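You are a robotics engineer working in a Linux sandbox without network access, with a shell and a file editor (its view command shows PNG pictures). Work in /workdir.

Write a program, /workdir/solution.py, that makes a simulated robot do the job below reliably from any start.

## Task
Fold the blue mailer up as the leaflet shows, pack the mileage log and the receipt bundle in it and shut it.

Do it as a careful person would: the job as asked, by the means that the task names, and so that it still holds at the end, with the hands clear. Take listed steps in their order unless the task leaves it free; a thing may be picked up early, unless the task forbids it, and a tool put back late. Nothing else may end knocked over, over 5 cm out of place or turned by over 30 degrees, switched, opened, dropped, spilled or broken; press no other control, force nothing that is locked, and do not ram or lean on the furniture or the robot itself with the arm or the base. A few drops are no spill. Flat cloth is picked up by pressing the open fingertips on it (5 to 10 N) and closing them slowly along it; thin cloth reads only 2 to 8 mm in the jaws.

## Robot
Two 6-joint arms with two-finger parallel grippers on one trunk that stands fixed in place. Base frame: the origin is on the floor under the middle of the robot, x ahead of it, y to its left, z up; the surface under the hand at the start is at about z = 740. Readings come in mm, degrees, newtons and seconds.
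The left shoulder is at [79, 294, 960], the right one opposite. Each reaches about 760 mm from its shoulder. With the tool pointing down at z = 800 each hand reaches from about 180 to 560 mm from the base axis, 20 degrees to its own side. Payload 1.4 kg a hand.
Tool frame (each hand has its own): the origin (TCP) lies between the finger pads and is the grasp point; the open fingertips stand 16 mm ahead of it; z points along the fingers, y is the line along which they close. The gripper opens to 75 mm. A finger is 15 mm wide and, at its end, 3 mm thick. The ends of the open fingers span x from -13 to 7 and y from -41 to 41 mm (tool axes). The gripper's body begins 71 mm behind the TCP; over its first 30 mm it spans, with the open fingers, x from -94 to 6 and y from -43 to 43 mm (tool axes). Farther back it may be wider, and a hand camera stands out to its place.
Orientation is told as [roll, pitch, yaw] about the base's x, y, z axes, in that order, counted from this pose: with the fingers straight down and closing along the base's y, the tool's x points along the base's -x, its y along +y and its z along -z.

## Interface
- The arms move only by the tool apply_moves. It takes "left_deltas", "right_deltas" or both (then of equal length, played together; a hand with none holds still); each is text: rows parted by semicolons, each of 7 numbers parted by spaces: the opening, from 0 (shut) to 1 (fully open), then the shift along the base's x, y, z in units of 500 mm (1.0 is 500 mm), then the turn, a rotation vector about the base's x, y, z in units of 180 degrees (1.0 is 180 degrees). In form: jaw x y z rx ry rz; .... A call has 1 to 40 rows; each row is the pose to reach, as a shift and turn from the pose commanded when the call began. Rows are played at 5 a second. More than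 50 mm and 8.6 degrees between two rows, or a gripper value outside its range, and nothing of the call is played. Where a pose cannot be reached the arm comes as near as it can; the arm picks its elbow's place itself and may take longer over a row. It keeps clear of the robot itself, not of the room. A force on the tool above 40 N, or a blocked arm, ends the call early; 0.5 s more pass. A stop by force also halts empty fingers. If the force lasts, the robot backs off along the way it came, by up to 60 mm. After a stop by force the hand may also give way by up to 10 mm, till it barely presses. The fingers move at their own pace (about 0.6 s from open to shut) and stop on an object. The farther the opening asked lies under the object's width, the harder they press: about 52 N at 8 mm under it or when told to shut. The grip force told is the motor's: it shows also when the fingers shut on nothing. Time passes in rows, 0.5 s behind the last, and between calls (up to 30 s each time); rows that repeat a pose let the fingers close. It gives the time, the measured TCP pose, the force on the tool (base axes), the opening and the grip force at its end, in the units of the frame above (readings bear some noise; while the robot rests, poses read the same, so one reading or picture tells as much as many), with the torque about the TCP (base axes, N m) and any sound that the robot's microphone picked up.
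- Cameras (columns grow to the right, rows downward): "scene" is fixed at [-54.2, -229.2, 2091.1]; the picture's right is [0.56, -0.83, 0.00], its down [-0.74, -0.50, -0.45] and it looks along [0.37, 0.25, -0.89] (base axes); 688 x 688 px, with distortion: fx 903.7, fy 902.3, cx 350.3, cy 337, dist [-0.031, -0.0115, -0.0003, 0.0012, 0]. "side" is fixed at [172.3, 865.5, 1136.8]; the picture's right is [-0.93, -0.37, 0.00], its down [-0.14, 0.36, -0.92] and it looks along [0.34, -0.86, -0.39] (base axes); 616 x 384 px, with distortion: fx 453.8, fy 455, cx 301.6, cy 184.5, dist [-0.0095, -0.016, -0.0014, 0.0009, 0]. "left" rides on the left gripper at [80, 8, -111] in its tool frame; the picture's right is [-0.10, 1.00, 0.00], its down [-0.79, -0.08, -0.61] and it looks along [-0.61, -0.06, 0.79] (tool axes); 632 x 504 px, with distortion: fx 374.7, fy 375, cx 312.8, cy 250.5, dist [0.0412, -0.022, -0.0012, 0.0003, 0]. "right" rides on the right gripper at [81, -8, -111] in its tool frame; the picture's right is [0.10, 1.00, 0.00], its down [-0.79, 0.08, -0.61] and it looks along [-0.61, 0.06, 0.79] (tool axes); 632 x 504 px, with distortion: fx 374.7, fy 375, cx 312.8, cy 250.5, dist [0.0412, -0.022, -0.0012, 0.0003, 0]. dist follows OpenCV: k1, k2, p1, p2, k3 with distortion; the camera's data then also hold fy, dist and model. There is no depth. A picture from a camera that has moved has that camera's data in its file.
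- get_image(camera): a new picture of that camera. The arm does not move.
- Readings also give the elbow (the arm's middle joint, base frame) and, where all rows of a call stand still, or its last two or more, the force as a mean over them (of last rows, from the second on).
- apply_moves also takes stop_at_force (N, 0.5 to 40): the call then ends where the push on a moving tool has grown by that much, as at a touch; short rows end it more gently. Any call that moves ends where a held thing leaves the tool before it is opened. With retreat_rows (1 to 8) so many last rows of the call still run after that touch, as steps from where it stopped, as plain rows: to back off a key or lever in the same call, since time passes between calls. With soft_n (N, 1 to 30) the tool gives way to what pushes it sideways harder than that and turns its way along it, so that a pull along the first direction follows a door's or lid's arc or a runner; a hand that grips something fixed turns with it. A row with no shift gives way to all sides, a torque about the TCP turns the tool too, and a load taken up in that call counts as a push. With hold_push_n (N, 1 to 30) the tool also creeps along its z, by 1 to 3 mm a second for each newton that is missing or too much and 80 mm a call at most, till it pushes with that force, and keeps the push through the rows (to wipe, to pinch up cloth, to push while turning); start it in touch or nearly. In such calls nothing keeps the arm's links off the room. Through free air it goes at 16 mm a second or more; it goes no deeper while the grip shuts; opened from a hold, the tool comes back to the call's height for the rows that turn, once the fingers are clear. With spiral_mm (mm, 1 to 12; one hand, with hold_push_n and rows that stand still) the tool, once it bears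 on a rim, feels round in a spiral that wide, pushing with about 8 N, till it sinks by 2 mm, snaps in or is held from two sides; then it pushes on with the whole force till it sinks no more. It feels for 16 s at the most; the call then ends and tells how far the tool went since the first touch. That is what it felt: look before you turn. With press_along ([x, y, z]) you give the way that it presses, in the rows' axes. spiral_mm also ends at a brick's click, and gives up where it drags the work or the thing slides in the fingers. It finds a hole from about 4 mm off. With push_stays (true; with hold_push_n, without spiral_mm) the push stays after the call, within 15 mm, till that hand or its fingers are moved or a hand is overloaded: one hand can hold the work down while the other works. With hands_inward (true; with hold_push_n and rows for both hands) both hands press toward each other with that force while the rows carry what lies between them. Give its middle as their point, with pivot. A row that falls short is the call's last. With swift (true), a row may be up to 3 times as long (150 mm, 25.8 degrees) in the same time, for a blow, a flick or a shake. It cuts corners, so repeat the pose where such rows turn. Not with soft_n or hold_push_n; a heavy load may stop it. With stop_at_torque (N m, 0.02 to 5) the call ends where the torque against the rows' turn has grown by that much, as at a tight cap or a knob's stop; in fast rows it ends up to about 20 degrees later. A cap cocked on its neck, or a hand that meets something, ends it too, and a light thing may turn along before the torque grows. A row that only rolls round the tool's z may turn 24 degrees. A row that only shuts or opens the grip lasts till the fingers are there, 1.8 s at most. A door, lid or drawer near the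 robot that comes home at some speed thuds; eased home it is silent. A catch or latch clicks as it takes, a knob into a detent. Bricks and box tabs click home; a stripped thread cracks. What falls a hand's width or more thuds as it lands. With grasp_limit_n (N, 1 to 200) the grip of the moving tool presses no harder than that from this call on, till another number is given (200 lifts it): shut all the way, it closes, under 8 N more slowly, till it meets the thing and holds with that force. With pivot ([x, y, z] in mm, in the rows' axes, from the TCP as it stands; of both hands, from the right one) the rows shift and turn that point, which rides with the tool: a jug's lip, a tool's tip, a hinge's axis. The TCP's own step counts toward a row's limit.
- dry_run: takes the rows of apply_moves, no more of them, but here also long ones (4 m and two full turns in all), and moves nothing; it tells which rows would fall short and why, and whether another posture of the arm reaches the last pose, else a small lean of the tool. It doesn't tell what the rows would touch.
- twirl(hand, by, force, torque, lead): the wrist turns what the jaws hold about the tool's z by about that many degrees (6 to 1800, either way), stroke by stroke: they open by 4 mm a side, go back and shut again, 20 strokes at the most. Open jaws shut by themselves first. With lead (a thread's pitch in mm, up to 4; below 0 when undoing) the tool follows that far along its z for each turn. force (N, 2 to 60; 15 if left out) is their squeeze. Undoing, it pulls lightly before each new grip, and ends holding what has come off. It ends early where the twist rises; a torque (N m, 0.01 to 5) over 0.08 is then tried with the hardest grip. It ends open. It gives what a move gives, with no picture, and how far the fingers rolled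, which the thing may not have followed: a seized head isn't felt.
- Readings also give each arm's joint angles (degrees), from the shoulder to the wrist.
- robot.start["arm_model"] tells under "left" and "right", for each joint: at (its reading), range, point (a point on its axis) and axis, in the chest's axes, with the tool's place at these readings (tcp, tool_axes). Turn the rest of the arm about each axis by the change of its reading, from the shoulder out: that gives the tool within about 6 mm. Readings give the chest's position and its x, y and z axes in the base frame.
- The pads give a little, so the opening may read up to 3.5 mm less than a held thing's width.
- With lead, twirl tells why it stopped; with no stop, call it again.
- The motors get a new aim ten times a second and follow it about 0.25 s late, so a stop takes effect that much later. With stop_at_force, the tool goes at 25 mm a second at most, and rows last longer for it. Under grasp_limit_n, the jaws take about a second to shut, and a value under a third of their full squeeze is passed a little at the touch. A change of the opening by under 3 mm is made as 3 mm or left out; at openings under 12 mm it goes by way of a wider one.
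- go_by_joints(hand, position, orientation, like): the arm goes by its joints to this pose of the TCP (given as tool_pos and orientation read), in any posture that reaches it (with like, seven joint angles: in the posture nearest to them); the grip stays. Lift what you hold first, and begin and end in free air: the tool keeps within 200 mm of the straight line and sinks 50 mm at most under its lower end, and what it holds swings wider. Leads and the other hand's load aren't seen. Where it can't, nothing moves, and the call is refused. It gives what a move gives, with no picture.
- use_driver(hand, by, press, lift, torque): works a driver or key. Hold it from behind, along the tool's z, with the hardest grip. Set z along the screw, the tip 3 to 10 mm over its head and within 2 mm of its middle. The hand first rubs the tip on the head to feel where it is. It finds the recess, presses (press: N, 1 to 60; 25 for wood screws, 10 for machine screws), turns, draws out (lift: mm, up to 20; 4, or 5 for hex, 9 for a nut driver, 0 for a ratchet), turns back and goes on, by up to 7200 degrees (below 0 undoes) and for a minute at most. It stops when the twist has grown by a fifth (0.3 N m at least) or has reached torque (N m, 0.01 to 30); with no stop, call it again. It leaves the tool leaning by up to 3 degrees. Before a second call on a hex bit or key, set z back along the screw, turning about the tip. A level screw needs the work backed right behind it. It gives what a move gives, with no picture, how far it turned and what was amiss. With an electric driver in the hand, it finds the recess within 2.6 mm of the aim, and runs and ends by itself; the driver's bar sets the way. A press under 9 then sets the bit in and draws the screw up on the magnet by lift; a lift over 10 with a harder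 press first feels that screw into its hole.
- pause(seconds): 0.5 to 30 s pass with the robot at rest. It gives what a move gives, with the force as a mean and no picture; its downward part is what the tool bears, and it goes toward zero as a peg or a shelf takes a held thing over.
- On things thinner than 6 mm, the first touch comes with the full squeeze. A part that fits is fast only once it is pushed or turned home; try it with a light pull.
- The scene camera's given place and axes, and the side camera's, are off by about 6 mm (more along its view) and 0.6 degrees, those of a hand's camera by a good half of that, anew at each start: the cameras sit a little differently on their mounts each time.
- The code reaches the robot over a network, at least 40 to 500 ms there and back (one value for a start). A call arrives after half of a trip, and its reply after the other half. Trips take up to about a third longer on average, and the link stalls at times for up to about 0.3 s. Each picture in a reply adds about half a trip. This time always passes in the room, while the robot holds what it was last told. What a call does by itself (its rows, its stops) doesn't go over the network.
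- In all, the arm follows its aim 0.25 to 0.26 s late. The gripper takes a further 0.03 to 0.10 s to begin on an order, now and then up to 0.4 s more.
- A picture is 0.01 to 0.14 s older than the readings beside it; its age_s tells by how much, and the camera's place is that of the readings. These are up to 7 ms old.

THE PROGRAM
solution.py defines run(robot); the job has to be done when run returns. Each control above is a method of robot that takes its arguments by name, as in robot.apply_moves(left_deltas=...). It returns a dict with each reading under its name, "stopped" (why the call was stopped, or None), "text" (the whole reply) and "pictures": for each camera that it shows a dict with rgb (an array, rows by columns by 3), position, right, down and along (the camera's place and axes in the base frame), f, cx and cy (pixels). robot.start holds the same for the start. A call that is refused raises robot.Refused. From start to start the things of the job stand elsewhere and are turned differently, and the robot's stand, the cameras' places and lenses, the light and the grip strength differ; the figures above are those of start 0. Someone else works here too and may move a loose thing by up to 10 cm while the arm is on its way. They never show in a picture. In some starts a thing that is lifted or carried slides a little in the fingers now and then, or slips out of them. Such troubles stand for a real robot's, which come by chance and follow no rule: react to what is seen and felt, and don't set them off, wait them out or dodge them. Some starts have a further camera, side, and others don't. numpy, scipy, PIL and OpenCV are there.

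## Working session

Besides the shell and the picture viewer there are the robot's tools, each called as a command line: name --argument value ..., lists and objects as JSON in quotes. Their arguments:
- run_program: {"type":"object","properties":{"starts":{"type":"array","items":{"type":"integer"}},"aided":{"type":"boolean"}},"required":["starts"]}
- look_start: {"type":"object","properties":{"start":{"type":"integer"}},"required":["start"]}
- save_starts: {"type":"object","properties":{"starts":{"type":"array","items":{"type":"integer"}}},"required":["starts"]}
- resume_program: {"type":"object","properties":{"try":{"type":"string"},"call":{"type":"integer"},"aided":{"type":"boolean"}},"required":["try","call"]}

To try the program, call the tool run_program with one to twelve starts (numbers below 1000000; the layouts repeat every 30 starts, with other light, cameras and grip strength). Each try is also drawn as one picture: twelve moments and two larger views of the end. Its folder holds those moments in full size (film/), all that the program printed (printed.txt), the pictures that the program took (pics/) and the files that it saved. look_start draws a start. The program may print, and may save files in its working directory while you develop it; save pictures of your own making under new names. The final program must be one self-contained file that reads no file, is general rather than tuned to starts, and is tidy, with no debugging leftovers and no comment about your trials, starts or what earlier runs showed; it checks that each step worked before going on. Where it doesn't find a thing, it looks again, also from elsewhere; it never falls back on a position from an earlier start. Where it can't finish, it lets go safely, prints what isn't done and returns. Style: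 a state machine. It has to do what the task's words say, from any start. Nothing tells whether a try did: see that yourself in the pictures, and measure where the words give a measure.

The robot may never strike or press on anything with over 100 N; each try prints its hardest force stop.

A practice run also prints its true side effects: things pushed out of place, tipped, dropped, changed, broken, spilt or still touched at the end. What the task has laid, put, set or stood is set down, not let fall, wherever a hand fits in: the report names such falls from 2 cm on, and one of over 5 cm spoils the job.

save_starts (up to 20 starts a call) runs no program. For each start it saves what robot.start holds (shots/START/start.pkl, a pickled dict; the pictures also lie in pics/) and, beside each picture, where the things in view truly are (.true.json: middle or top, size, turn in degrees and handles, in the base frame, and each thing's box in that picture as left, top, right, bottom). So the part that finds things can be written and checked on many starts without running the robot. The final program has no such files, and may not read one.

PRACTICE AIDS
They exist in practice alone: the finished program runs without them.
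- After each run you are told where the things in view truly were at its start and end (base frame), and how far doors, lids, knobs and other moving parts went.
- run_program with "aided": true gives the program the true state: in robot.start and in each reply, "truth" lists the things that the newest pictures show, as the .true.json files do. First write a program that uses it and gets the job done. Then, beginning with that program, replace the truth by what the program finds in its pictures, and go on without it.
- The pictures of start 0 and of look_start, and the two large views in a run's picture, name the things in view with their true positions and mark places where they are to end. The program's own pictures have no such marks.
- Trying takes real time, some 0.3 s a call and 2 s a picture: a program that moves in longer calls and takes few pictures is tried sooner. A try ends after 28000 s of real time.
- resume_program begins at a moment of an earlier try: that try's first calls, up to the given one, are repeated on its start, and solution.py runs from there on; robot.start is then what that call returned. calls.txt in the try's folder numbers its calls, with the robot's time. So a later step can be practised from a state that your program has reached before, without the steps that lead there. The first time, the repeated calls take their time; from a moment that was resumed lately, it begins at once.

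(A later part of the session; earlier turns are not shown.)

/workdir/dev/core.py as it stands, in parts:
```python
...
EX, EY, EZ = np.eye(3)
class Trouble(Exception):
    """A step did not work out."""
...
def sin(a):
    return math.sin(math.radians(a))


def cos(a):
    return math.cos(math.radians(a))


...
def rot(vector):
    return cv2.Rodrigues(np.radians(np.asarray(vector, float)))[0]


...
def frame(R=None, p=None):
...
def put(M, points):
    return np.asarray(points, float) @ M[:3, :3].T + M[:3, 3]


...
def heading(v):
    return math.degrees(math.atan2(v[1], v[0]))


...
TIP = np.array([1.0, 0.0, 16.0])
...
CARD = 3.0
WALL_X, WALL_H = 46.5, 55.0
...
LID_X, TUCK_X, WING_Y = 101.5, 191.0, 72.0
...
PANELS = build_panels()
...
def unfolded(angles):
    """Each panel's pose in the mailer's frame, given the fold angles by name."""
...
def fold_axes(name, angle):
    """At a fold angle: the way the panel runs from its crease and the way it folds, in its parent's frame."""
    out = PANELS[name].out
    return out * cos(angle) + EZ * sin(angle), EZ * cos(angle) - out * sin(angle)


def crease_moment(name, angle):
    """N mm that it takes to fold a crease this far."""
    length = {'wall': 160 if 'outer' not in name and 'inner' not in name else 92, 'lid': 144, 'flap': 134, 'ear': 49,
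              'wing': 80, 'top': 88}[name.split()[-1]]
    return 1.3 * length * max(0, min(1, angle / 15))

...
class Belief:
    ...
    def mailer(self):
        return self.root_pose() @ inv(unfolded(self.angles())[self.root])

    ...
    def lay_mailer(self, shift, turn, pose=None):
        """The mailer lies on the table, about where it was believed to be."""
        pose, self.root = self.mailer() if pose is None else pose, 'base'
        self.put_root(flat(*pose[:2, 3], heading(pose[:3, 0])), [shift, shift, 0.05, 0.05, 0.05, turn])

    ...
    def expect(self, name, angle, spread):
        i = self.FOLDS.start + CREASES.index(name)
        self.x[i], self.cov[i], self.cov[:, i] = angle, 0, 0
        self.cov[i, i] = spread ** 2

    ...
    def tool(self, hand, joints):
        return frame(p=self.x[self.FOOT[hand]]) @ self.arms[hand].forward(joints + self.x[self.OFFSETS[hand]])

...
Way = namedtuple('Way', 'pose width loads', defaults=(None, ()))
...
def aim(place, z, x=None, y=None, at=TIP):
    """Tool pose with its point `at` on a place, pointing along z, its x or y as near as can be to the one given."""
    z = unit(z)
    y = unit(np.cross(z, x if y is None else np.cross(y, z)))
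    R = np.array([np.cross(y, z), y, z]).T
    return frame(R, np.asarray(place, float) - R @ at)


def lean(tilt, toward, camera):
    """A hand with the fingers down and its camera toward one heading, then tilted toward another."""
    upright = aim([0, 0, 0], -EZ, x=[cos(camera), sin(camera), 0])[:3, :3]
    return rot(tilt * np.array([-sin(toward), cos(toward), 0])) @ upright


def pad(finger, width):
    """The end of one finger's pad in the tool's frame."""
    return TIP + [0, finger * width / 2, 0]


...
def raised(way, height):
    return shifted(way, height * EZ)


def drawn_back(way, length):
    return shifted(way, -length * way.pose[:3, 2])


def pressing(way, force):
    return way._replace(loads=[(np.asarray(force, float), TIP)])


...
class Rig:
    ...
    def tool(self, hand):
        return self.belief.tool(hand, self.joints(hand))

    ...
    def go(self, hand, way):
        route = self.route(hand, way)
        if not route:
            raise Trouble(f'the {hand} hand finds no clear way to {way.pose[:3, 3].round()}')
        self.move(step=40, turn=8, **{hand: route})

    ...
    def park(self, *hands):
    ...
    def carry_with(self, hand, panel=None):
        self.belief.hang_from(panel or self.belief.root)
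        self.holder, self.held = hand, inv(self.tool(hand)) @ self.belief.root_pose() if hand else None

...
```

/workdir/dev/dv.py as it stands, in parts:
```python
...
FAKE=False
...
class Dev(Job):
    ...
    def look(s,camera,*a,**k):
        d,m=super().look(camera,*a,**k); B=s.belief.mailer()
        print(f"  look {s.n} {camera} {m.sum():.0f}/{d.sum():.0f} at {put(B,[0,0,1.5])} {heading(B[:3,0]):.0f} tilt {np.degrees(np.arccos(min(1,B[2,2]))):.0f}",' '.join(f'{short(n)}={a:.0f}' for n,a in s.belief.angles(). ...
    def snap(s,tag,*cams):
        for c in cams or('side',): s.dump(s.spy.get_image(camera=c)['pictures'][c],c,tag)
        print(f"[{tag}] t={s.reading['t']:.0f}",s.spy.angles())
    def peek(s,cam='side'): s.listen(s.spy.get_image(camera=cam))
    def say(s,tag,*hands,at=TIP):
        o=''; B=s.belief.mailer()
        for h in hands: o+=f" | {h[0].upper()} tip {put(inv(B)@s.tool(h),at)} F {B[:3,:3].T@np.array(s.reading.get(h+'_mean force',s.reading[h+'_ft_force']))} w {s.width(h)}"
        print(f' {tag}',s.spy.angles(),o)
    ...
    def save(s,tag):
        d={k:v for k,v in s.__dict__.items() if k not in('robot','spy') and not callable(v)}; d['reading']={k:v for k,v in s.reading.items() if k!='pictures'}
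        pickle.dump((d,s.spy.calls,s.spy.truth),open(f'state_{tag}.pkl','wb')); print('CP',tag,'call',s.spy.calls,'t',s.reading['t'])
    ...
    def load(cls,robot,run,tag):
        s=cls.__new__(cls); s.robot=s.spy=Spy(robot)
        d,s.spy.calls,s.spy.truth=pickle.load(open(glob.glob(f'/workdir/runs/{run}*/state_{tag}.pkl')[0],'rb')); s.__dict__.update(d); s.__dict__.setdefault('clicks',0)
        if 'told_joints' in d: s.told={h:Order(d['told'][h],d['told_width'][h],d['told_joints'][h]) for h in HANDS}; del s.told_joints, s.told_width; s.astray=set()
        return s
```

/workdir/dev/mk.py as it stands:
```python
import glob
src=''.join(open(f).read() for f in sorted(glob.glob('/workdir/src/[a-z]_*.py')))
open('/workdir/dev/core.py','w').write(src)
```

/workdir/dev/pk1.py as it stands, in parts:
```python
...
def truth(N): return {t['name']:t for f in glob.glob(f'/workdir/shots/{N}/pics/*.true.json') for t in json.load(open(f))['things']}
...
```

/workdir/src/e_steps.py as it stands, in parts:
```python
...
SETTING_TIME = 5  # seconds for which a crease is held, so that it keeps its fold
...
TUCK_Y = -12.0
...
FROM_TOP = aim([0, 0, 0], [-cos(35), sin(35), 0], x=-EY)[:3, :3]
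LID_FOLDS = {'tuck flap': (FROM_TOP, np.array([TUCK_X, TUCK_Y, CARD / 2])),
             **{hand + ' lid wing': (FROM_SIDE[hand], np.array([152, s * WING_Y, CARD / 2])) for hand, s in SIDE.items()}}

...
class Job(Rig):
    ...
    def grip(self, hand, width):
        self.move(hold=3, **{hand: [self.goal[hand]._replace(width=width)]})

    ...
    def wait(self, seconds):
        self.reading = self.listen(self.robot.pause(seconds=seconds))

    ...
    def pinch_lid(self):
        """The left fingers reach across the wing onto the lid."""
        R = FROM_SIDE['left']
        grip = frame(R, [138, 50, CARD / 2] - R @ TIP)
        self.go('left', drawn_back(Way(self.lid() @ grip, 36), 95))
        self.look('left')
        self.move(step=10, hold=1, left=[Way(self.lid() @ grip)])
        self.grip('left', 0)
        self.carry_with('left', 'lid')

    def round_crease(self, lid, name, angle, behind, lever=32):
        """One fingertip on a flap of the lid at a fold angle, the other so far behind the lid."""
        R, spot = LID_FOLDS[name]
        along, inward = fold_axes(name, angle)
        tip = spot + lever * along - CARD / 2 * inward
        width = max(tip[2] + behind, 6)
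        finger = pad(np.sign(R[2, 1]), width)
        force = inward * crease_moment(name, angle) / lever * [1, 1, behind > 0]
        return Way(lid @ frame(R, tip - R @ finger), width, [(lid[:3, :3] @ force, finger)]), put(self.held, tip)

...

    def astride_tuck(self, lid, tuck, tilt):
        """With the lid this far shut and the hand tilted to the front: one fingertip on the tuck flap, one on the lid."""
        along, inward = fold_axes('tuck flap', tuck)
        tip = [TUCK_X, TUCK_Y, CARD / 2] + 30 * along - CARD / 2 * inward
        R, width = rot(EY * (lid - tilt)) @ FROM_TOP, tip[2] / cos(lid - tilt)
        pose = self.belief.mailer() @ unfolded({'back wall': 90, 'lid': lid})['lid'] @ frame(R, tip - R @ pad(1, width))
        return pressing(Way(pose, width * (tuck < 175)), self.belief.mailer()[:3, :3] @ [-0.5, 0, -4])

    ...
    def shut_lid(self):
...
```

```bash
cd /workdir; cat > lg <<'E'
#!/bin/bash
n=$(ls -d /workdir/runs/* | tail -1 | sed 's/.*runs\///; s/_.*//'); n=${1:-$n}
for d in /workdir/runs/${n}_*; do echo $d; grep -v '^CP' $d/log.txt | sed -E "${S:-}" | cut -c1-${W:-210}; grep '^CP' $d/log.txt | awk '{printf "%s=%s ",$2,$4}'; echo; done
E
export S='s/ (fw|bw|[lr][fb]e|[lr]ow|[lr]wt|[lr]iw)=[0-9]+//g'; ./lg | grep -v '^\['
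```

```text
/workdir/runs/079_start27
  look 35 left 51/66 at [360.  119.8 741.5] 1 tilt 0 | TRUE box [364.0, 118.0, 741.0] 0 tilt 0 l=-2
  look 36 right 34/50 at [359.9 118.7 741.4] 1 tilt 0 | TRUE box [362.0, 118.0, 741.0] 0 tilt 0
 (-25, 14) box [362.0, 118.0, 741.0] 0 tilt 0  | R tip [  67.2 -101.4  106.7] F [-1.  -0.9  1.2] w 5.4
 (30, 14) box [363.0, 118.0, 742.0] 0 tilt 0 rlw=34  | R tip [ 37.4 -99.9 102.7] F [ 1.7  0.1 -0.6] w 29.7
 (70, 14) box [364.0, 118.0, 742.0] -1 tilt 0 rlw=58  | R tip [ 43.5 -83.2 110.5] F [ 0.5 -2.1 -0.3] w 45.1
 (110, 14) box [360.0, 119.0, 742.0] -1 tilt 0 rlw=33  | R tip [ 68.2 -66.8 112.6] F [ 0.6 -3.5 -0.7] w 44.8
 (125, 14) box [359.0, 120.0, 742.0] -1 tilt 0 rlw=33  | R tip [ 66.  -67.3 105.5] F [ 2.6 -8.1  0.8] w 41.6
 (145, 0) box [353.0, 123.0, 742.0] -3 tilt 0 llw=2 rlw=33  | R tip [ 58.1 -53.6 107.7] F [ 6.2 -7.4  0.2] w 20.0
 (155, 0) box [353.0, 125.0, 742.0] -3 tilt 0 llw=2 rlw=33  | R tip [ 56.2 -51.5 107.8] F [  5.8 -10.7   2.6] w 15.7
 (115, 8) box [344.0, 124.0, 742.0] -6 tilt 0 llw=4 rlw=33  | R tip [ 67.3 -52.8 110. ] F [ 8.6 -6.8  0.6] w 38.6
 rwing box [343.0, 112.0, 745.0] -2 tilt 4 llw=2 rlw=33 
  look 38 right 37/41 at [346.9 114.5 742.3] -1 tilt 2 rlw=91 | TRUE box [346.0, 112.0, 744.0] -2 tilt 3 llw=2 rlw=33
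 (-25, 14) box [354.0, 116.0, 742.0] -1 tilt 1 l=-2 llw=2 rlw=33  | R tip [ 65.1 -17.6 177. ] F [-0.9 -0.9 -0.4] w 5.1
 (30, 14) box [355.0, 117.0, 742.0] -2 tilt 0 l=-1 tf=15 llw=2 rlw=32  | R tip [ 56.7 -15.8 172. ] F [ 6.6 -0.8  4.1] w 29.4
 (70, 14) box [354.0, 117.0, 741.0] -2 tilt 0 tf=19 llw=2 rlw=32  | R tip [ 65.8 -13.5 164.2] F [ 5.3 -2.1  5.4] w 44.3
 (110, 14) box [353.0, 118.0, 741.0] -3 tilt 0 tf=27 llw=2 rlw=32  | R tip [ 73.4  -8.5 150. ] F [ 0.1 -5.   6.2] w 46.7
 (125, 14) box [353.0, 118.0, 741.0] -3 tilt 0 tf=31 llw=2 rlw=32  | R tip [ 71.7  -7.  151.9] F [ 6.7 -1.5 11.4] w 43.5
 (145, 0) box [352.0, 118.0, 741.0] -4 tilt 0 tf=37 llw=2 rlw=32  | R tip [ 60.3  -4.3 141.4] F [ 8.3 -4.  11.3] w 19.7
 (155, 0) box [352.0, 118.0, 741.0] -4 tilt 0 l=1 tf=40 llw=2 rlw=32  | R tip [ 58.1  -3.1 140.9] F [ 7.1 -9.2 15. ] w 15.7
 tuck box [315.0, 158.0, 741.0] -42 tilt 0 l=12 tf=18 llw=1 rlw=32  | R tip [-27.3 -19.4  63.5] F [ 0.6 -0.7  2.1] w 0.0
pinched=233 rwing=254 tuck=274 
```

```bash
cd /workdir; python3 - <<'E'
s=open('src/e_steps.py').read()
a=s.index('    def round_crease'); b=s.index('    def astride_tuck')
s=s[:a]+'''    def round_crease(self, name, angle, behind, effort=0):
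        """One fingertip on a flap of the lid at a fold angle, the other so far behind the lid."""
        R, spot, lever = LID_FOLDS[name]
        along, inward = fold_axes(name, angle)
        tip, lid = spot + lever * along - CARD / 2 * inward, self.lid()
        width = max(tip[2] + behind, 6)
        finger = pad(np.sign(R[2, 1]), width)
        force = effort * fold_axes(name, angle - 15)[1] * crease_moment(name, angle) / lever * [1, 1, behind > 0]
        return Way(lid @ frame(R, tip - R @ finger), width, [(lid[:3, :3] @ force, finger)]), put(self.held, tip)

    def push_flap(self, hand, name, angle, behind, effort):
        """Returns where the fingertip has got to, from the crease: along the flat flap and off it."""
        way, at = self.round_crease(name, angle, behind, effort)
        bracing = self.goal[self.holder]._replace(loads=[(-way.loads[0][0], at)])
        self.move(step=12, hold=1, **{hand: [way], self.holder: [bracing]})
        R, spot, _ = LID_FOLDS[name]
        tip = put(inv(self.lid()) @ self.tool(hand), pad(np.sign(R[2, 1]), self.width(hand))) - spot
        return tip @ PANELS[name].out, tip[2]

    def fold_flap(self, hand, name):
        """Pushes a flap round, step by step as it follows, and then squeezes it toward the lid."""
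        self.go(hand, drawn_back(self.round_crease(name, -25, 0)[0], 50))
        self.look(hand)
        self.push_flap(hand, name, -25, 0, 0)
        angle, effort = 0, 0.9
        for _ in range(16):
            target = min(angle + 22, 132)
            angle = heading(self.push_flap(hand, name, target, 14, effort))
            effort = np.clip(effort + (target - angle) / 70, 0.5, 2)
            if angle > 122:
                break
        else:
            raise Trouble(f'the {name} does not fold')
        self.push_flap(hand, name, 138, 6, effort)
        depth = -self.push_flap(hand, name, 150, 0, 1)[0]
        self.grip(hand, CARD + depth * 0.47)

    def fold_wing(self, hand):
        name = hand + ' lid wing'
        self.fold_flap(hand, name)
        self.wait(SETTING_TIME)
        self.push_flap(hand, name, 130, 5, 0.5)
        self.push_flap(hand, name, 85, 10, 0)
        self.move(step=10, **{hand: [drawn_back(self.goal[hand], 50)]})
        self.belief.expect(name, 91, 5)

    def fold_tuck(self):
        self.fold_flap('right', 'tuck flap')
        self.move(left=[self.goal['left']._replace(loads=())], right=[Way(self.tool('right'))])
        self.grip('left', 30)
        self.carry_with(None)
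        self.move(step=10, left=[drawn_back(self.goal['left'], 80)])
        self.move(hold=3, right=[Way(self.lid() @ frame(FROM_TOP, [TUCK_X - 34, TUCK_Y, CARD] - FROM_TOP @ TIP), 0)])
        self.belief.expect('tuck flap', 178, 2)
        self.carry_with('right', 'lid')

'''+s[b:]
s=s.replace("np.array([TUCK_X, TUCK_Y, CARD / 2])),","np.array([TUCK_X, TUCK_Y, CARD / 2]), 38),").replace("s * WING_Y, CARD / 2])) for","s * WING_Y, CARD / 2]), 33) for")
open('src/e_steps.py','w').write(s)
E
cat > dev/exp.py <<'E'
from dv import *
def run(robot):
    g=Dev.load(robot,'079','pinched'); b=g.belief
    def st(t,*h,c='side'): g.snap(t,c); g.say(t,*h)
    pf=g.push_flap
    def push(h,n,a,bh,e): r=pf(h,n,a,bh,e); g.peek('side' if h=='right' else 'scene'); g.say(f'{a:.0f} e{e:.2f} -> {heading(r):.0f} r{norm(r):.0f}',h); return r
    g.push_flap=push
    g.fold_wing('right'); st('rwing'); g.save('rwing')
    g.fold_tuck(); st('tuck','right'); g.save('tuck')
    if not FAKE and g.spy.truth['tuck flap']['now']<150: return
    g.fold_wing('left'); g.park('left'); st('lwing'); g.save('lwing')
    mv=g.move
    def move(**k): mv(**k); st('shut','right')
    g.move=move; g.shut_lid(); del g.move; g.save('shut')
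    g.move(right=[raised(g.goal['right'],50)]); g.wait(3); st('end')
E
cd dev; python3 mk.py; python3 fake.py 27 | cut -c1-50 | tail -3; sed -i 's|sed -E "${S:-}"|sed -E "${S:-s/^$//}"|' ../lg
```

```text
end t=73  R [-34.5 -12.  108. ] q[ 50  34  90  28 
end t=73  R [-34.5 -12.  108. ] q[ 50  34  90  28 
cpu 1.0
```

resume_program --try "079_start27" --call 233 --aided true

```text
start 27: the program ran to its end; ended at 680 s after 98 calls; force stops 0; side effects: none; picture: runs/080_start27/film.png
truly, at the start (base frame, mm): blue mailer middle [377.0, 93.0, 741.0], turned -98.0 degrees; mileage log middle [536.0, -284.0, 752.0], turned -127.0 degrees; blue mailer inside top [381.0, 93.0, 743.0], turned -98.0 degrees; receipt bundle middle [461.0, -219.0, 752.0], turned -136.0 degrees; blue mailer front wall middle [304.0, 103.0, 741.0], turned to 0.0 degrees (shut 90.0, open 0.0); blue mailer right front ear middle [292.0, 4.0, 741.0], turned to -0.0 degrees (shut 90.0, open 0.0); blue mailer right outer wall middle [362.0, -17.0, 741.0], turned to -0.0 degrees (shut 90.0, open 0.0); blue mailer left front ear middle [319.0, 202.0, 741.0], turned to -0.0 degrees (shut 90.0, open 0.0); blue mailer back wall middle [451.0, 83.0, 741.0], turned to -0.0 degrees (shut 90.0, open 0.0); blue mailer left outer wall middle [392.0, 203.0, 741.0], turned to -0.0 degrees (shut 90.0, open 0.0); blue mailer right wall top middle [358.0, -47.0, 741.0], turned to -0.0 degrees (shut 90.0, open 0.0); blue mailer right back ear middle [436.0, -15.0, 741.0], turned to 0.0 degrees (shut 90.0, open 0.0); blue mailer left wall top middle [396.0, 234.0, 741.0], turned to -0.0 degrees (shut 90.0, open 0.0); blue mailer right inner wall middle [354.0, -77.0, 741.0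], turned to -0.0 degrees (shut 90.0, open 0.0); blue mailer left back ear middle [462.0, 183.0, 741.0], turned to 0.0 degrees (shut 90.0, open 0.0); blue mailer left inner wall middle [400.0, 264.0, 741.0], turned to -0.0 degrees (shut 90.0, open 0.0)
truly, at the end (base frame, mm): blue mailer middle [323.0, 115.0, 741.0], turned -91.0 degrees; mileage log middle [339.0, 123.0, 751.0], turned -90.0 degrees; blue mailer inside top [327.0, 115.0, 743.0], turned -91.0 degrees; receipt bundle middle [340.0, 122.0, 767.0], turned -92.0 degrees; blue mailer tuck flap middle [337.0, 115.0, 878.0], turned to 103.5 degrees (shut 90.0, open 0.0); blue mailer lid middle [364.0, 115.0, 841.0], turned to 5.6 degrees (shut 90.0, open 0.0); blue mailer right lid wing middle [344.0, 42.0, 839.0], turned to 87.6 degrees (shut 90.0, open 0.0); blue mailer right wall top middle [322.0, 35.0, 796.0], turned to 94.3 degrees (shut 90.0, open 0.0); blue mailer back wall middle [369.0, 115.0, 769.0], turned to 90.4 degrees (shut 90.0, open 0.0); blue mailer right inner wall middle [322.0, 39.0, 769.0], turned to 84.9 degrees (shut 90.0, open 0.0); blue mailer right outer wall middle [322.0, 32.0, 769.0], turned to 89.5 degrees (shut 90.0, open 0.0); blue mailer front wall middle [276.0, 115.0, 769.0], turned to 89.5 degrees (shut 90.0, open 0.0); blue mailer right front ear middle [295.0, 35.0, 768.0], turned to 89.4 degrees (shut 90.0, open 0.0); blue mailer left lid wing middle [356.0, 204.0, 840.0], turned to 28.3 degrees (shut 90.0, open 0.0); blue mailer left wall top middle [324.0, 195.0, 797.0], turned to 90.2 degrees (shut 90.0, open 0.0); blue mailer left inner wall middle [324.0, 191.0, 770.0], turned to 89.0 degrees (shut 90.0, open 0.0)
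truly, parts that move: blue mailer front wall turns from 90 (shut) to 0 (open) degrees: 0 at the start, 0 to 89.5 on the way, 89.5 at the end; blue mailer right front ear turns from 90 (shut) to 0 (open) degrees: -0 at the start, -0 to 89.4 on the way, 89.4 at the end; blue mailer right outer wall turns from 90 (shut) to 0 (open) degrees: -0 at the start, -0 to 89.5 on the way, 89.5 at the end; blue mailer left front ear turns from 90 (shut) to 0 (open) degrees: -0 at the start, -0 to 89.4 on the way, 89.4 at the end; blue mailer back wall turns from 90 (shut) to 0 (open) degrees: -0 at the start, -0 to 91.4 on the way, 90.4 at the end; blue mailer left outer wall turns from 90 (shut) to 0 (open) degrees: -0 at the start, -0 to 89.5 on the way, 89.5 at the end; blue mailer right wall top turns from 90 (shut) to 0 (open) degrees: -0 at the start, -0 to 94.4 on the way, 94.3 at the end; blue mailer right back ear turns from 90 (shut) to 0 (open) degrees: 0 at the start, 0 to 89.4 on the way, 89.4 at the end
```

```bash
cd /workdir; export S='s/ (fw|bw|[lr][fb]e|[lr]ow|[lr]wt|[lr]iw)=[0-9]+//g; s/\.0([],])/\1/g'; ./lg | grep -v '^\['
```

```text
/workdir/runs/080_start27
  look 36 right 33/48 at [359.7 118.7 741.2] 1 tilt 0 | TRUE box [362, 118, 741] 0 tilt 0
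 -25 e0.00 -> -27 r34 box [362, 118, 741] 0 tilt 0  | R tip [  67.1 -102.6  107.2] F [-0.3 -0.5  0.1] w 5.4
 22 e0.90 -> 33 r40 box [364, 118, 742] 0 tilt 0 rlw=24  | R tip [  39.9 -105.2  103.4] F [ 5.  -0.1 -1. ] w 26.2
 55 e0.74 -> 55 r38 box [364, 118, 741] 0 tilt 0 rlw=47  | R tip [ 38.6 -93.8 104.7] F [-1.1 -2.1 -0.8] w 41.9
 77 e0.75 -> 72 r33 box [364, 118, 741] 0 tilt 0 rlw=64  | R tip [ 40.3 -82.  107.5] F [ 1.8 -2.3 -0. ] w 46.7
 94 e0.81 -> 90 r34 box [364, 118, 741] -1 tilt 0 rlw=84  | R tip [ 39.5 -71.7 109.9] F [ 0.1 -1.9 -0.6] w 49.7
 112 e0.87 -> 106 r33 box [363, 118, 742] 0 tilt 0 rlw=102  | R tip [ 39.8 -62.7 109.3] F [-1.3 -2.3  0.5] w 46.7
 128 e0.96 -> 124 r32 box [363, 118, 742] 0 tilt 0 rlw=124  | R tip [ 43.7 -54.2 111. ] F [-4.6 -3.4  0.6] w 42.9
 138 e1.02 -> 140 r28 box [363, 118, 742] 0 tilt 0 rlw=144  | R tip [ 45.8 -50.4 111.3] F [-0.6 -2.8  0.9] w 30.8
 150 e1.00 -> 141 r37 box [365, 118, 742] 0 tilt 0 rlw=146  | R tip [ 35.1 -43.7 111.1] F [-1.5 -2.2 -0.1] w 19.2
 130 e0.50 -> 131 r35 box [364, 118, 741] 0 tilt 0 rlw=135  | R tip [ 38.7 -48.8 110.2] F [-4.6 -1.3  0.9] w 32.7
 85 e0.00 -> 82 r32 box [364, 118, 741] 0 tilt 0 rlw=88  | R tip [ 38.6 -76.5 105.8] F [-1.3  0.6 -1.7] w 44.3
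 rwing box [364, 118, 741] 0 tilt 0 rlw=88 
  look 38 right 35/38 at [361.5 118.  741.1] 0 tilt 0 rlw=91 | TRUE box [364, 118, 741] 0 tilt 0 rlw=88
 -25 e0.00 -> -24 r41 box [364, 118, 741] 0 tilt 0 rlw=88  | R tip [ 70.9 -12.8 183.3] F [-0.1  0.  -0.1] w 6.8
 22 e0.90 -> 16 r31 box [362, 117, 742] -1 tilt 0 tf=12 llw=1 rlw=88  | R tip [ 55.9 -15.  175.6] F [7.5 1.  0.5] w 27.8
 38 e0.99 -> 19 r31 box [360, 117, 742] -2 tilt 0 tf=14 llw=2 rlw=88  | R tip [ 58.6 -15.5 175.4] F [ 8.  -0.4  3.3] w 36.7
 41 e1.26 -> 24 r31 box [360, 117, 742] -2 tilt 0 tf=16 llw=2 rlw=88  | R tip [ 56.9 -16.1 174.6] F [7.9 0.5 3.6] w 38.9
 46 e1.49 -> 34 r31 box [360, 117, 742] -2 tilt 0 tf=26 llw=2 rlw=88  | R tip [ 53.7 -16.2 172.4] F [ 7.1 -0.6  4. ] w 41.3
 56 e1.68 -> 53 r32 box [360, 116, 742] -1 tilt 0 tf=49 llw=2 rlw=88  | R tip [ 47.5 -16.4 165.9] F [5.9 0.1 2.9] w 45.9
 75 e1.71 -> 81 r32 box [362, 116, 742] -1 tilt 0 tf=82 llw=2 rlw=88  | R tip [ 43.6 -16.1 151.5] F [ 4.3 -0.2  4.1] w 51.8
 103 e1.63 -> 120 r42 box [366, 109, 750] 0 tilt 3 l=-3 tf=127 llw=2 rlw=88  | R tip [ 38.6 -16.7 125.3] F [-2.  -0.2  3.9] w 52.4
 132 e1.39 -> 149 r66 box [368, 104, 756] 1 tilt 4 l=-3 tf=134 llw=1 rlw=88  | R tip [ 36.6 -19.4  88.8] F [-3.4 -1.4  0.3] w 44.6
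 138 e1.14 -> 155 r65 box [367, 103, 762] 1 tilt 5 l=-4 tf=141 rlw=88  | R tip [ 36.4 -19.8  87.1] F [-3.8  0.  -1.8] w 32.1
   >> 617.5 ['stopped in row 3 (right hand): the held thing left the tool; the commanded pose is now the measured one']
 150 e1.00 -> 160 r64 box [367, 100, 767] 0 tilt 6 l=-4 tf=158 rlw=88  | R tip [ 37.2 -21.6  85.7] F [-2.9 -0.8 -2.9] w 21.3
 tuck box [365, 115, 749] 0 tilt 5 l=-2 tf=172 rlw=88  | R tip [ 44.1 -15.1  99.7] F [ 1.   1.2 -0. ] w 8.6
  look 40 left 27/58 at [363.9 115.1 746.7] 0 tilt 1 tf=178 rlw=91 | TRUE box [366, 115, 749] 0 tilt 5 l=-2 tf=172 rlw=88
 -25 e0.00 -> -28 r35 box [366, 115, 749] 0 tilt 5 l=-2 tf=172 rlw=88  | L tip [ 68.3 103.  107.3] F [ 0.9 -0.4  0.4] w 6.2
 22 e0.90 -> 8 r31 box [363, 117, 751] 1 tilt 4 l=-3 tf=172 llw=16 rlw=88  | L tip [ 57.7 102.8 104.4] F [ 5.1  0.5 -0.1] w 26.5
 30 e1.10 -> 12 r31 box [358, 116, 753] 1 tilt 4 l=-3 tf=172 llw=21 rlw=88  | L tip [ 57.4 102.3 105. ] F [ 5.5  1.2 -1.2] w 30.0
 34 e1.36 -> 24 r31 box [357, 117, 754] 1 tilt 4 l=-3 tf=172 llw=42 rlw=88  | L tip [ 52.4 100.4 105.1] F [ 4.5  0.4 -0.5] w 32.7
 46 e1.50 -> 72 r65 box [393, 118, 754] -2 tilt 7 l=-3 tf=172 llw=71 rlw=88  | L tip [  5.8  92.7 101.9] F [ 1.2  2.  -0.8] w 38.6
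 94 e1.13 -> 129 r34 box [381, 132, 758] -1 tilt 5 l=-3 tf=172 llw=34 rlw=88  | L tip [ 47.1  49.8 103.2] F [-0.4  0.8 -0.1] w 48.9
 138 e0.63 -> 147 r24 box [369, 126, 758] 0 tilt 4 l=-3 tf=172 llw=22 rlw=88  | L tip [ 51.2  52.2 111.5] F [0.8 1.3 0.4] w 30.5
 150 e1.00 -> 151 r33 box [368, 125, 758] 0 tilt 4 l=-3 tf=172 llw=25 rlw=88  | L tip [ 42.4  43.1 107.8] F [-0.3  0.1 -0.4] w 19.2
 130 e0.50 -> 139 r32 box [365, 126, 757] 0 tilt 4 l=-4 tf=172 llw=28 rlw=88  | L tip [ 44.2  47.7 109.6] F [ 0.5 -0.1 -0.7] w 32.7
 85 e0.00 -> 77 r39 box [368, 118, 756] 0 tilt 5 l=-4 tf=172 llw=28 rlw=88  | L tip [ 33.3  81.3 112.7] F [-1.2 -1.3  0.7] w 44.6
 lwing box [369, 117, 755] 0 tilt 5 l=-4 tf=172 llw=28 rlw=88 
 shut box [359, 113, 746] -2 tilt 3 l=20 tf=172 llw=28 rlw=88  | R tip [ 17.1 -20.4  97.4] F [1.3 0.7 2.1] w 8.6
 shut box [330, 116, 741] 1 tilt 0 l=16 tf=132 llw=28 rlw=88  | R tip [-15.4 -18.8  76.2] F [-1.8 -4.   8.5] w 38.1
 shut box [330, 116, 742] 1 tilt 0 l=5 tf=103 llw=28 rlw=88  | R tip [-23.4 -18.2  79.3] F [-1.9 -2.1  5.8] w 62.4
 shut box [331, 116, 752] 1 tilt 13 l=14 tf=105 llw=28 rlw=88  | R tip [ -5.7 -16.4  77.1] F [-0.3 -3.8 15.7] w 62.4
 end box [323, 115, 741] -1 tilt 0 l=6 tf=104 llw=28 rlw=88 
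rwing=261 tuck=292 lwing=320 shut=328 
```

```bash
cd /workdir; python3 - <<'E'
s=open('src/e_steps.py').read()
a=s.index('    def round_crease')
s=s[:a]+'''    def round_crease(self, name, angle, behind):
        """One fingertip on a flap of the lid at a fold angle, the other so far behind the lid."""
        R, spot, lever = LID_FOLDS[name]
        along, inward = fold_axes(name, angle)
        tip = spot + lever * along - CARD / 2 * inward
        width = max(tip[2] + behind, 6)
        return Way(self.lid() @ frame(R, tip - R @ pad(np.sign(R[2, 1]), width)), width)

    def fingertip(self, hand, name):
        """The pushing finger's tip from a flap's crease: along the flat flap and off it."""
        R, spot, _ = LID_FOLDS[name]
        tip = put(inv(self.lid()) @ self.tool(hand), pad(np.sign(R[2, 1]), self.width(hand))) - spot
        return np.array([tip @ PANELS[name].out, tip[2]])

    def push_flap(self, hand, name, angle, behind, force):
        """The force lags the aim: ahead of the flap it would make the fingertip slide toward the crease."""
        way = self.round_crease(name, angle, behind)
        finger = pad(np.sign(LID_FOLDS[name][0][2, 1]), way.width)
        push = self.lid()[:3, :3] @ (force * fold_axes(name, angle - 15)[1] * [1, 1, behind > 0])
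        bracing = self.goal[self.holder]
        reaction = (push * [-1, -1, 0], put(inv(bracing.pose) @ way.pose, finger))
        self.move(step=12, hold=1, **{hand: [way._replace(loads=[(push, finger)])],
                                      self.holder: [bracing._replace(loads=[bracing.loads[0], reaction])]})

    def fold_flap(self, hand, name):
        """Pushes a flap round, step by step as it follows, squeezes it toward the lid and lets it spring back."""
        self.go(hand, drawn_back(self.round_crease(name, -25, 0), 50))
        self.look(hand)
        self.push_flap(hand, name, -25, 0, 0)
        angle, lever, extra = 0, LID_FOLDS[name][2], 0
        for _ in range(16):
            target = min(angle + 22, 132)
            force = crease_moment(name, 90) / np.clip(lever, 26, 45) + extra
            self.push_flap(hand, name, target, 14, force)
            angle, lever = heading(self.fingertip(hand, name)), norm(self.fingertip(hand, name))
            extra = np.clip(extra + (target - angle) / 22, -1.5, 2)
            if angle > 120:
                break
        else:
            raise Trouble(f'the {name} does not fold')
        self.push_flap(hand, name, 138, 6, force)
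        self.push_flap(hand, name, 150, 0, force)
        self.grip(hand, CARD - 0.47 * self.fingertip(hand, name)[0])
        self.wait(SETTING_TIME)
        self.push_flap(hand, name, 130, 5, force / 2)
        self.push_flap(hand, name, 85, 10, 0)
        self.move(step=10, **{hand: [drawn_back(self.goal[hand], 50)]})
        self.belief.expect(name, 91, 5)

    def let_go(self, hand, width, back):
        self.move(hold=1, **{hand: [self.goal[hand]._replace(loads=())]})
        self.grip(hand, width)
        if self.holder == hand:
            self.carry_with(None)
            self.belief.lay_mailer(3, 2)
        self.move(step=12, **{hand: [drawn_back(self.goal[hand], back)]})

    def hold_front(self):
        R = lean(15, -90, -90)
        self.go('right', self.at([-56, -62, 85], R, 36))
        self.look('right')
        self.move(step=10, hold=1, right=[self.at([-55, -52, 50], R), self.at([-53, -45, 24], R), self.at([-WALL_X, -42, 11], R, 20)])
        self.grip('right', 0)
        self.carry_with('right', 'base')
        self.move(hold=1, right=[pressing(self.goal['right'], -8 * EZ)])

    def astride_tuck(self, lid, tuck=120, behind=0):
        """With the lid this far shut: one fingertip on the tuck flap, the other on the lid."""
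        along, inward = fold_axes('tuck flap', tuck)
        tip = [TUCK_X, 20, CARD / 2] + 30 * along - CARD / 2 * inward
        width = tip[2] / cos(SHUT_SLANT) + behind
        pose = self.belief.mailer() @ unfolded({'back wall': 90, 'lid': lid})['lid'] @ frame(SHUTTING, tip - SHUTTING @ pad(-1, width))
        return Way(pose, width)

    def on_lid(self, lid, tilt, width, force, along=66):
        """The rear fingertip on the lid."""
        R = rot(EY * (lid - tilt - SHUT_SLANT)) @ SHUTTING
        pose = unfolded({'back wall': 90, 'lid': lid})['lid'] @ frame(R, [LID_X + along, 20, 0] - R @ pad(1, width))
        return pressing(Way(self.belief.mailer() @ pose, width), -force * EZ)

    def shut_lid(self):
        self.go('left', raised(self.astride_tuck(0, 90, 14), 35))
        self.look('left')
        self.move(step=8, hold=1, left=[self.astride_tuck(0, 90, 14), pressing(self.astride_tuck(0, 105, 8), -3 * EZ),
                                       pressing(self.astride_tuck(0), -4.5 * EZ)])
        for lids in ((10, 20), (30, 40), (50, 57), (66,)):
            self.move(step=6, turn=4, hold=1, left=[pressing(self.astride_tuck(lid), -4.5 * EZ) for lid in lids])
        self.move(step=6, turn=4, hold=1, left=[self.on_lid(67, 30, 34, 4), self.on_lid(69, 8, 50, 4)])
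        self.move(step=5, turn=4, hold=2, left=[self.on_lid(80, 3, 50, 6), self.on_lid(90, 0, 50, 10)])
'''
s=s.replace("""        self.carry_with('left', 'lid')

""","""        self.carry_with('left', 'lid')
        self.move(left=[pressing(self.goal['left'], -3 * EZ)])

""")
s=s.replace("np.array([152, s * WING_Y","np.array([145, s * WING_Y").replace("TUCK_Y, CARD / 2]), 38)","TUCK_Y, CARD / 2]), 40)")
s=s.replace("LID_FOLDS = {","SHUT_SLANT = 15\nSHUTTING = rot(EY * SHUT_SLANT) @ aim([0, 0, 0], [-cos(25), -sin(25), 0], x=EY)[:3, :3]\nLID_FOLDS = {")
open('src/e_steps.py','w').write(s)
E
cat > dev/exp.py <<'E'
from dv import *
def run(robot):
    g=Dev.load(robot,'080','rwing'); b=g.belief
    def st(t,*h,c='side'): g.snap(t,c); g.say(t,*h)
    pf=g.push_flap
    def push(h,n,a,bh,e): pf(h,n,a,bh,e); r=g.fingertip(h,n); g.peek('side' if h=='right' else 'scene'); g.say(f'{a:.0f} f{e:.1f} -> {heading(r):.0f} r{norm(r):.0f}',h)
    g.push_flap=push
    g.move(left=[pressing(g.goal['left'],-3*EZ)])
    g.fold_flap('right','tuck flap'); st('tuck','right'); g.save('tuck')
    if not FAKE and g.spy.truth['tuck flap']['now']<70: return
    g.let_go('left',30,70); g.hold_front(); st('held','right'); g.save('held')
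    g.fold_flap('left','left lid wing'); g.let_go('right',30,70); g.park('right'); st('lwing'); g.save('lwing')
    if not FAKE and g.spy.truth['left lid wing']['now']<80: return
    mv=g.move
    def move(**k): mv(**k); st('shut','left')
    g.move=move; g.shut_lid(); del g.move; g.save('shut')
    g.move(left=[raised(g.goal['left'],50)]); g.wait(3); st('end')
E
cd dev; python3 mk.py; VERB=hold_front,let_go,shut_lid python3 fake.py 27 | cut -c1-170 | grep -v '^\S* f[0-9]' | uniq | awk 'NR%2==1 || !/^     /'
```

```text
tuck t=5  L [47.1 52.1 93.3] q[ -6  39 112  36  43  80]: l=-3f llw=-3f  R [ 36.2 -40.7 192.2] q[ 41  39  63  55  64 -41]:  gap 75
     let_go l [ -6  38 112  37  40  80] : l=-3f llw=-3f
     let_go l [ -7  38 111  40  40  78] : 
     let_go l [-13  37 105  54  42  69] : 
     hold_front r [ 44  37  68  56  68 -39] : 
     hold_front r [ 52  33  82  54  81 -34] : 
     hold_front r [ 53  39  86  45  81 -33] : 
     hold_front r [ 54  44  86  40  81 -33] : tf=7f
     hold_front r [ 54  49  83  37  81 -33] : b=6f rlw=5b
     hold_front r [ 54  50  84  37  81 -33] : b=4f fw=-5f rlw=7b
held t=18  L [ 47.4 107.3 136.1] q[-14  36 103  58  42  67]:   R [-46.5 -42.   11. ] q[ 54  52  85  37  81 -33]: fw=-2f rlw=5b gap 41
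     let_go r [ 54  49  83  37  81 -33] : b=6f fw=-2f rlw=5b
     let_go r [ 54  48  83  38  81 -33] : tf=2b rlw=4b
     let_go r [ 53  41  84  45  81 -34] : tf=1b
lwing t=51  L [ 38.5 115.8 131. ] q[-16  36 105  58  43  65]:  gap 441
     shut_lid l [-16  29  99  71  43  65] : 
     shut_lid l [-12  27  95  75  45  50] : 
     shut_lid l [-7 28 91 76 48 30] : 
     shut_lid l [-2 29 88 76 51 10] : 
     shut_lid l [  4  29  85  76  54 -10] : 
     shut_lid l [  9  30  82  76  57 -29] : 
     shut_lid l [ 14  31  79  76  60 -49] : 
     shut_lid l [ 19  32  76  76  63 -69] : 
shut t=59  L [ 39.   20.  176.5] q[ 19  32  76  76  63 -69]:  gap 391
     shut_lid l [ 19  32  77  75  63 -69] : 
     shut_lid l [ 19  33  82  69  63 -69] : tf=-0f
     shut_lid l [ 20  33  86  65  64 -69] : l=-2f tf=-5f
shut t=61  L [ 33.9  20.  128.5] q[ 20  33  86  65  64 -69]: l=-2f tf=-3f gap 361
     shut_lid l [ 20  30  91  61  65 -68] : l=-4f tf=-5f
     shut_lid l [ 23  19 107  47  68 -65] : l=6f tf=-6f
     shut_lid l [ 25  11 119  36  71 -64] : tf=-8f
shut t=64  L [ 10.   20.  119.9] q[ 25  11 119  36  71 -64]: tf=-6f gap 331
     shut_lid l [ 26   9 122  33  73 -63] : tf=-8f
     shut_lid l [ 29   1 136  19  78 -61] : tf=-0f
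     shut_lid l [ 33  -3 145   7  82 -60] : 
shut t=67  L [ -9.5  20.  103.6] q[ 33  -3 145   7  82 -60]: tf=-3f gap 315
     shut_lid l [ 34  -3 148   3  84 -60] : 
     shut_lid l [ 39  -3 161 -18  92 -60] : fw=2f
shut t=69  L [-20.8  20.   85.1] q[ 41  -2 164 -26  95 -60]:  gap 314
     shut_lid l [ 46  11 172 -53 102 -61] : fw=2f
shut t=70  L [-24.4  20.   74.3] q[ 46  11 172 -53 102 -61]:  gap 319
     shut_lid l [ 44   9 168 -44  99 -61] : fw=3f
     shut_lid l [ 37  -2 156  -9  87 -58] : 
     shut_lid l [ 32   3 144  10  78 -58] : 
shut t=74  L [-39.3  20.   78.1] q[ 30   5 138  19  74 -59]: tf=-0f gap 316
     shut_lid l [ 29  10 135  23  72 -59] : tf=6f
     shut_lid l [ 28  14 134  24  71 -60] : fw=1f tf=6f
shut t=76  L [-44.5  20.   58. ] q[ 28  14 134  24  71 -60]: tf=-7b gap 297
end t=78  L [-44.5  20.  108. ] q[ 28   5 126  34  69 -60]: tf=2f gap 343
cpu 1.2
```

```bash
cd /workdir; ls; ls src dev; wc -l src/*.py dev/exp.py; cat dev/exp.py
```

```text
dev
lg
pics
runs
shots
solution.py
src
start0
dev:
__pycache__
allfake.sh
avg.py
body.py
cal22.pkl
calfit.py
calfit2.py
clear.py
core.py
dbg.py
design.py
dv.py
exp.py
exp_right.py
fake.py
fitk.py
lagfit.py
lagfit2.py
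lagfit3.py
lay.py
ld1.py
ld2.py
ld3.py
lib.py
mk.py
o1.py
o2.py
o3.py
o4.py
o5.py
o6.py
o7.py
o8.py
opt.py
p1.py
p2.py
p3.py
p4.py
pk1.py
pk2.py
pp.py
rect.py
sheet.py
t1.py
t2.py
t3.py
tips.py
top.py
top2.py
vis0.py

src:
a_geom.py
b_mailer.py
c_vision.py
d_rig.py
e_steps.py
  159 src/a_geom.py
  146 src/b_mailer.py
  289 src/c_vision.py
  297 src/d_rig.py
  476 src/e_steps.py
   17 dev/exp.py
 1384 total
from dv import *
def run(robot):
    g=Dev.load(robot,'080','rwing'); b=g.belief
    def st(t,*h,c='side'): g.snap(t,c); g.say(t,*h)
    pf=g.push_flap
    def push(h,n,a,bh,e): pf(h,n,a,bh,e); r=g.fingertip(h,n); g.peek('side' if h=='right' else 'scene'); g.say(f'{a:.0f} f{e:.1f} -> {heading(r):.0f} r{norm(r):.0f}',h)
    g.push_flap=push
    g.move(left=[pressing(g.goal['left'],-3*EZ)])
    g.fold_flap('right','tuck flap'); st('tuck','right'); g.save('tuck')
    if not FAKE and g.spy.truth['tuck flap']['now']<70: return
    g.let_go('left',30,70); g.hold_front(); st('held','right'); g.save('held')
    g.fold_flap('left','left lid wing'); g.let_go('right',30,70); g.park('right'); st('lwing'); g.save('lwing')
    if not FAKE and g.spy.truth['left lid wing']['now']<80: return
    mv=g.move
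    def move(**k): mv(**k); st('shut','left')
    g.move=move; g.shut_lid(); del g.move; g.save('shut')
    g.move(left=[raised(g.goal['left'],50)]); g.wait(3); st('end')
```

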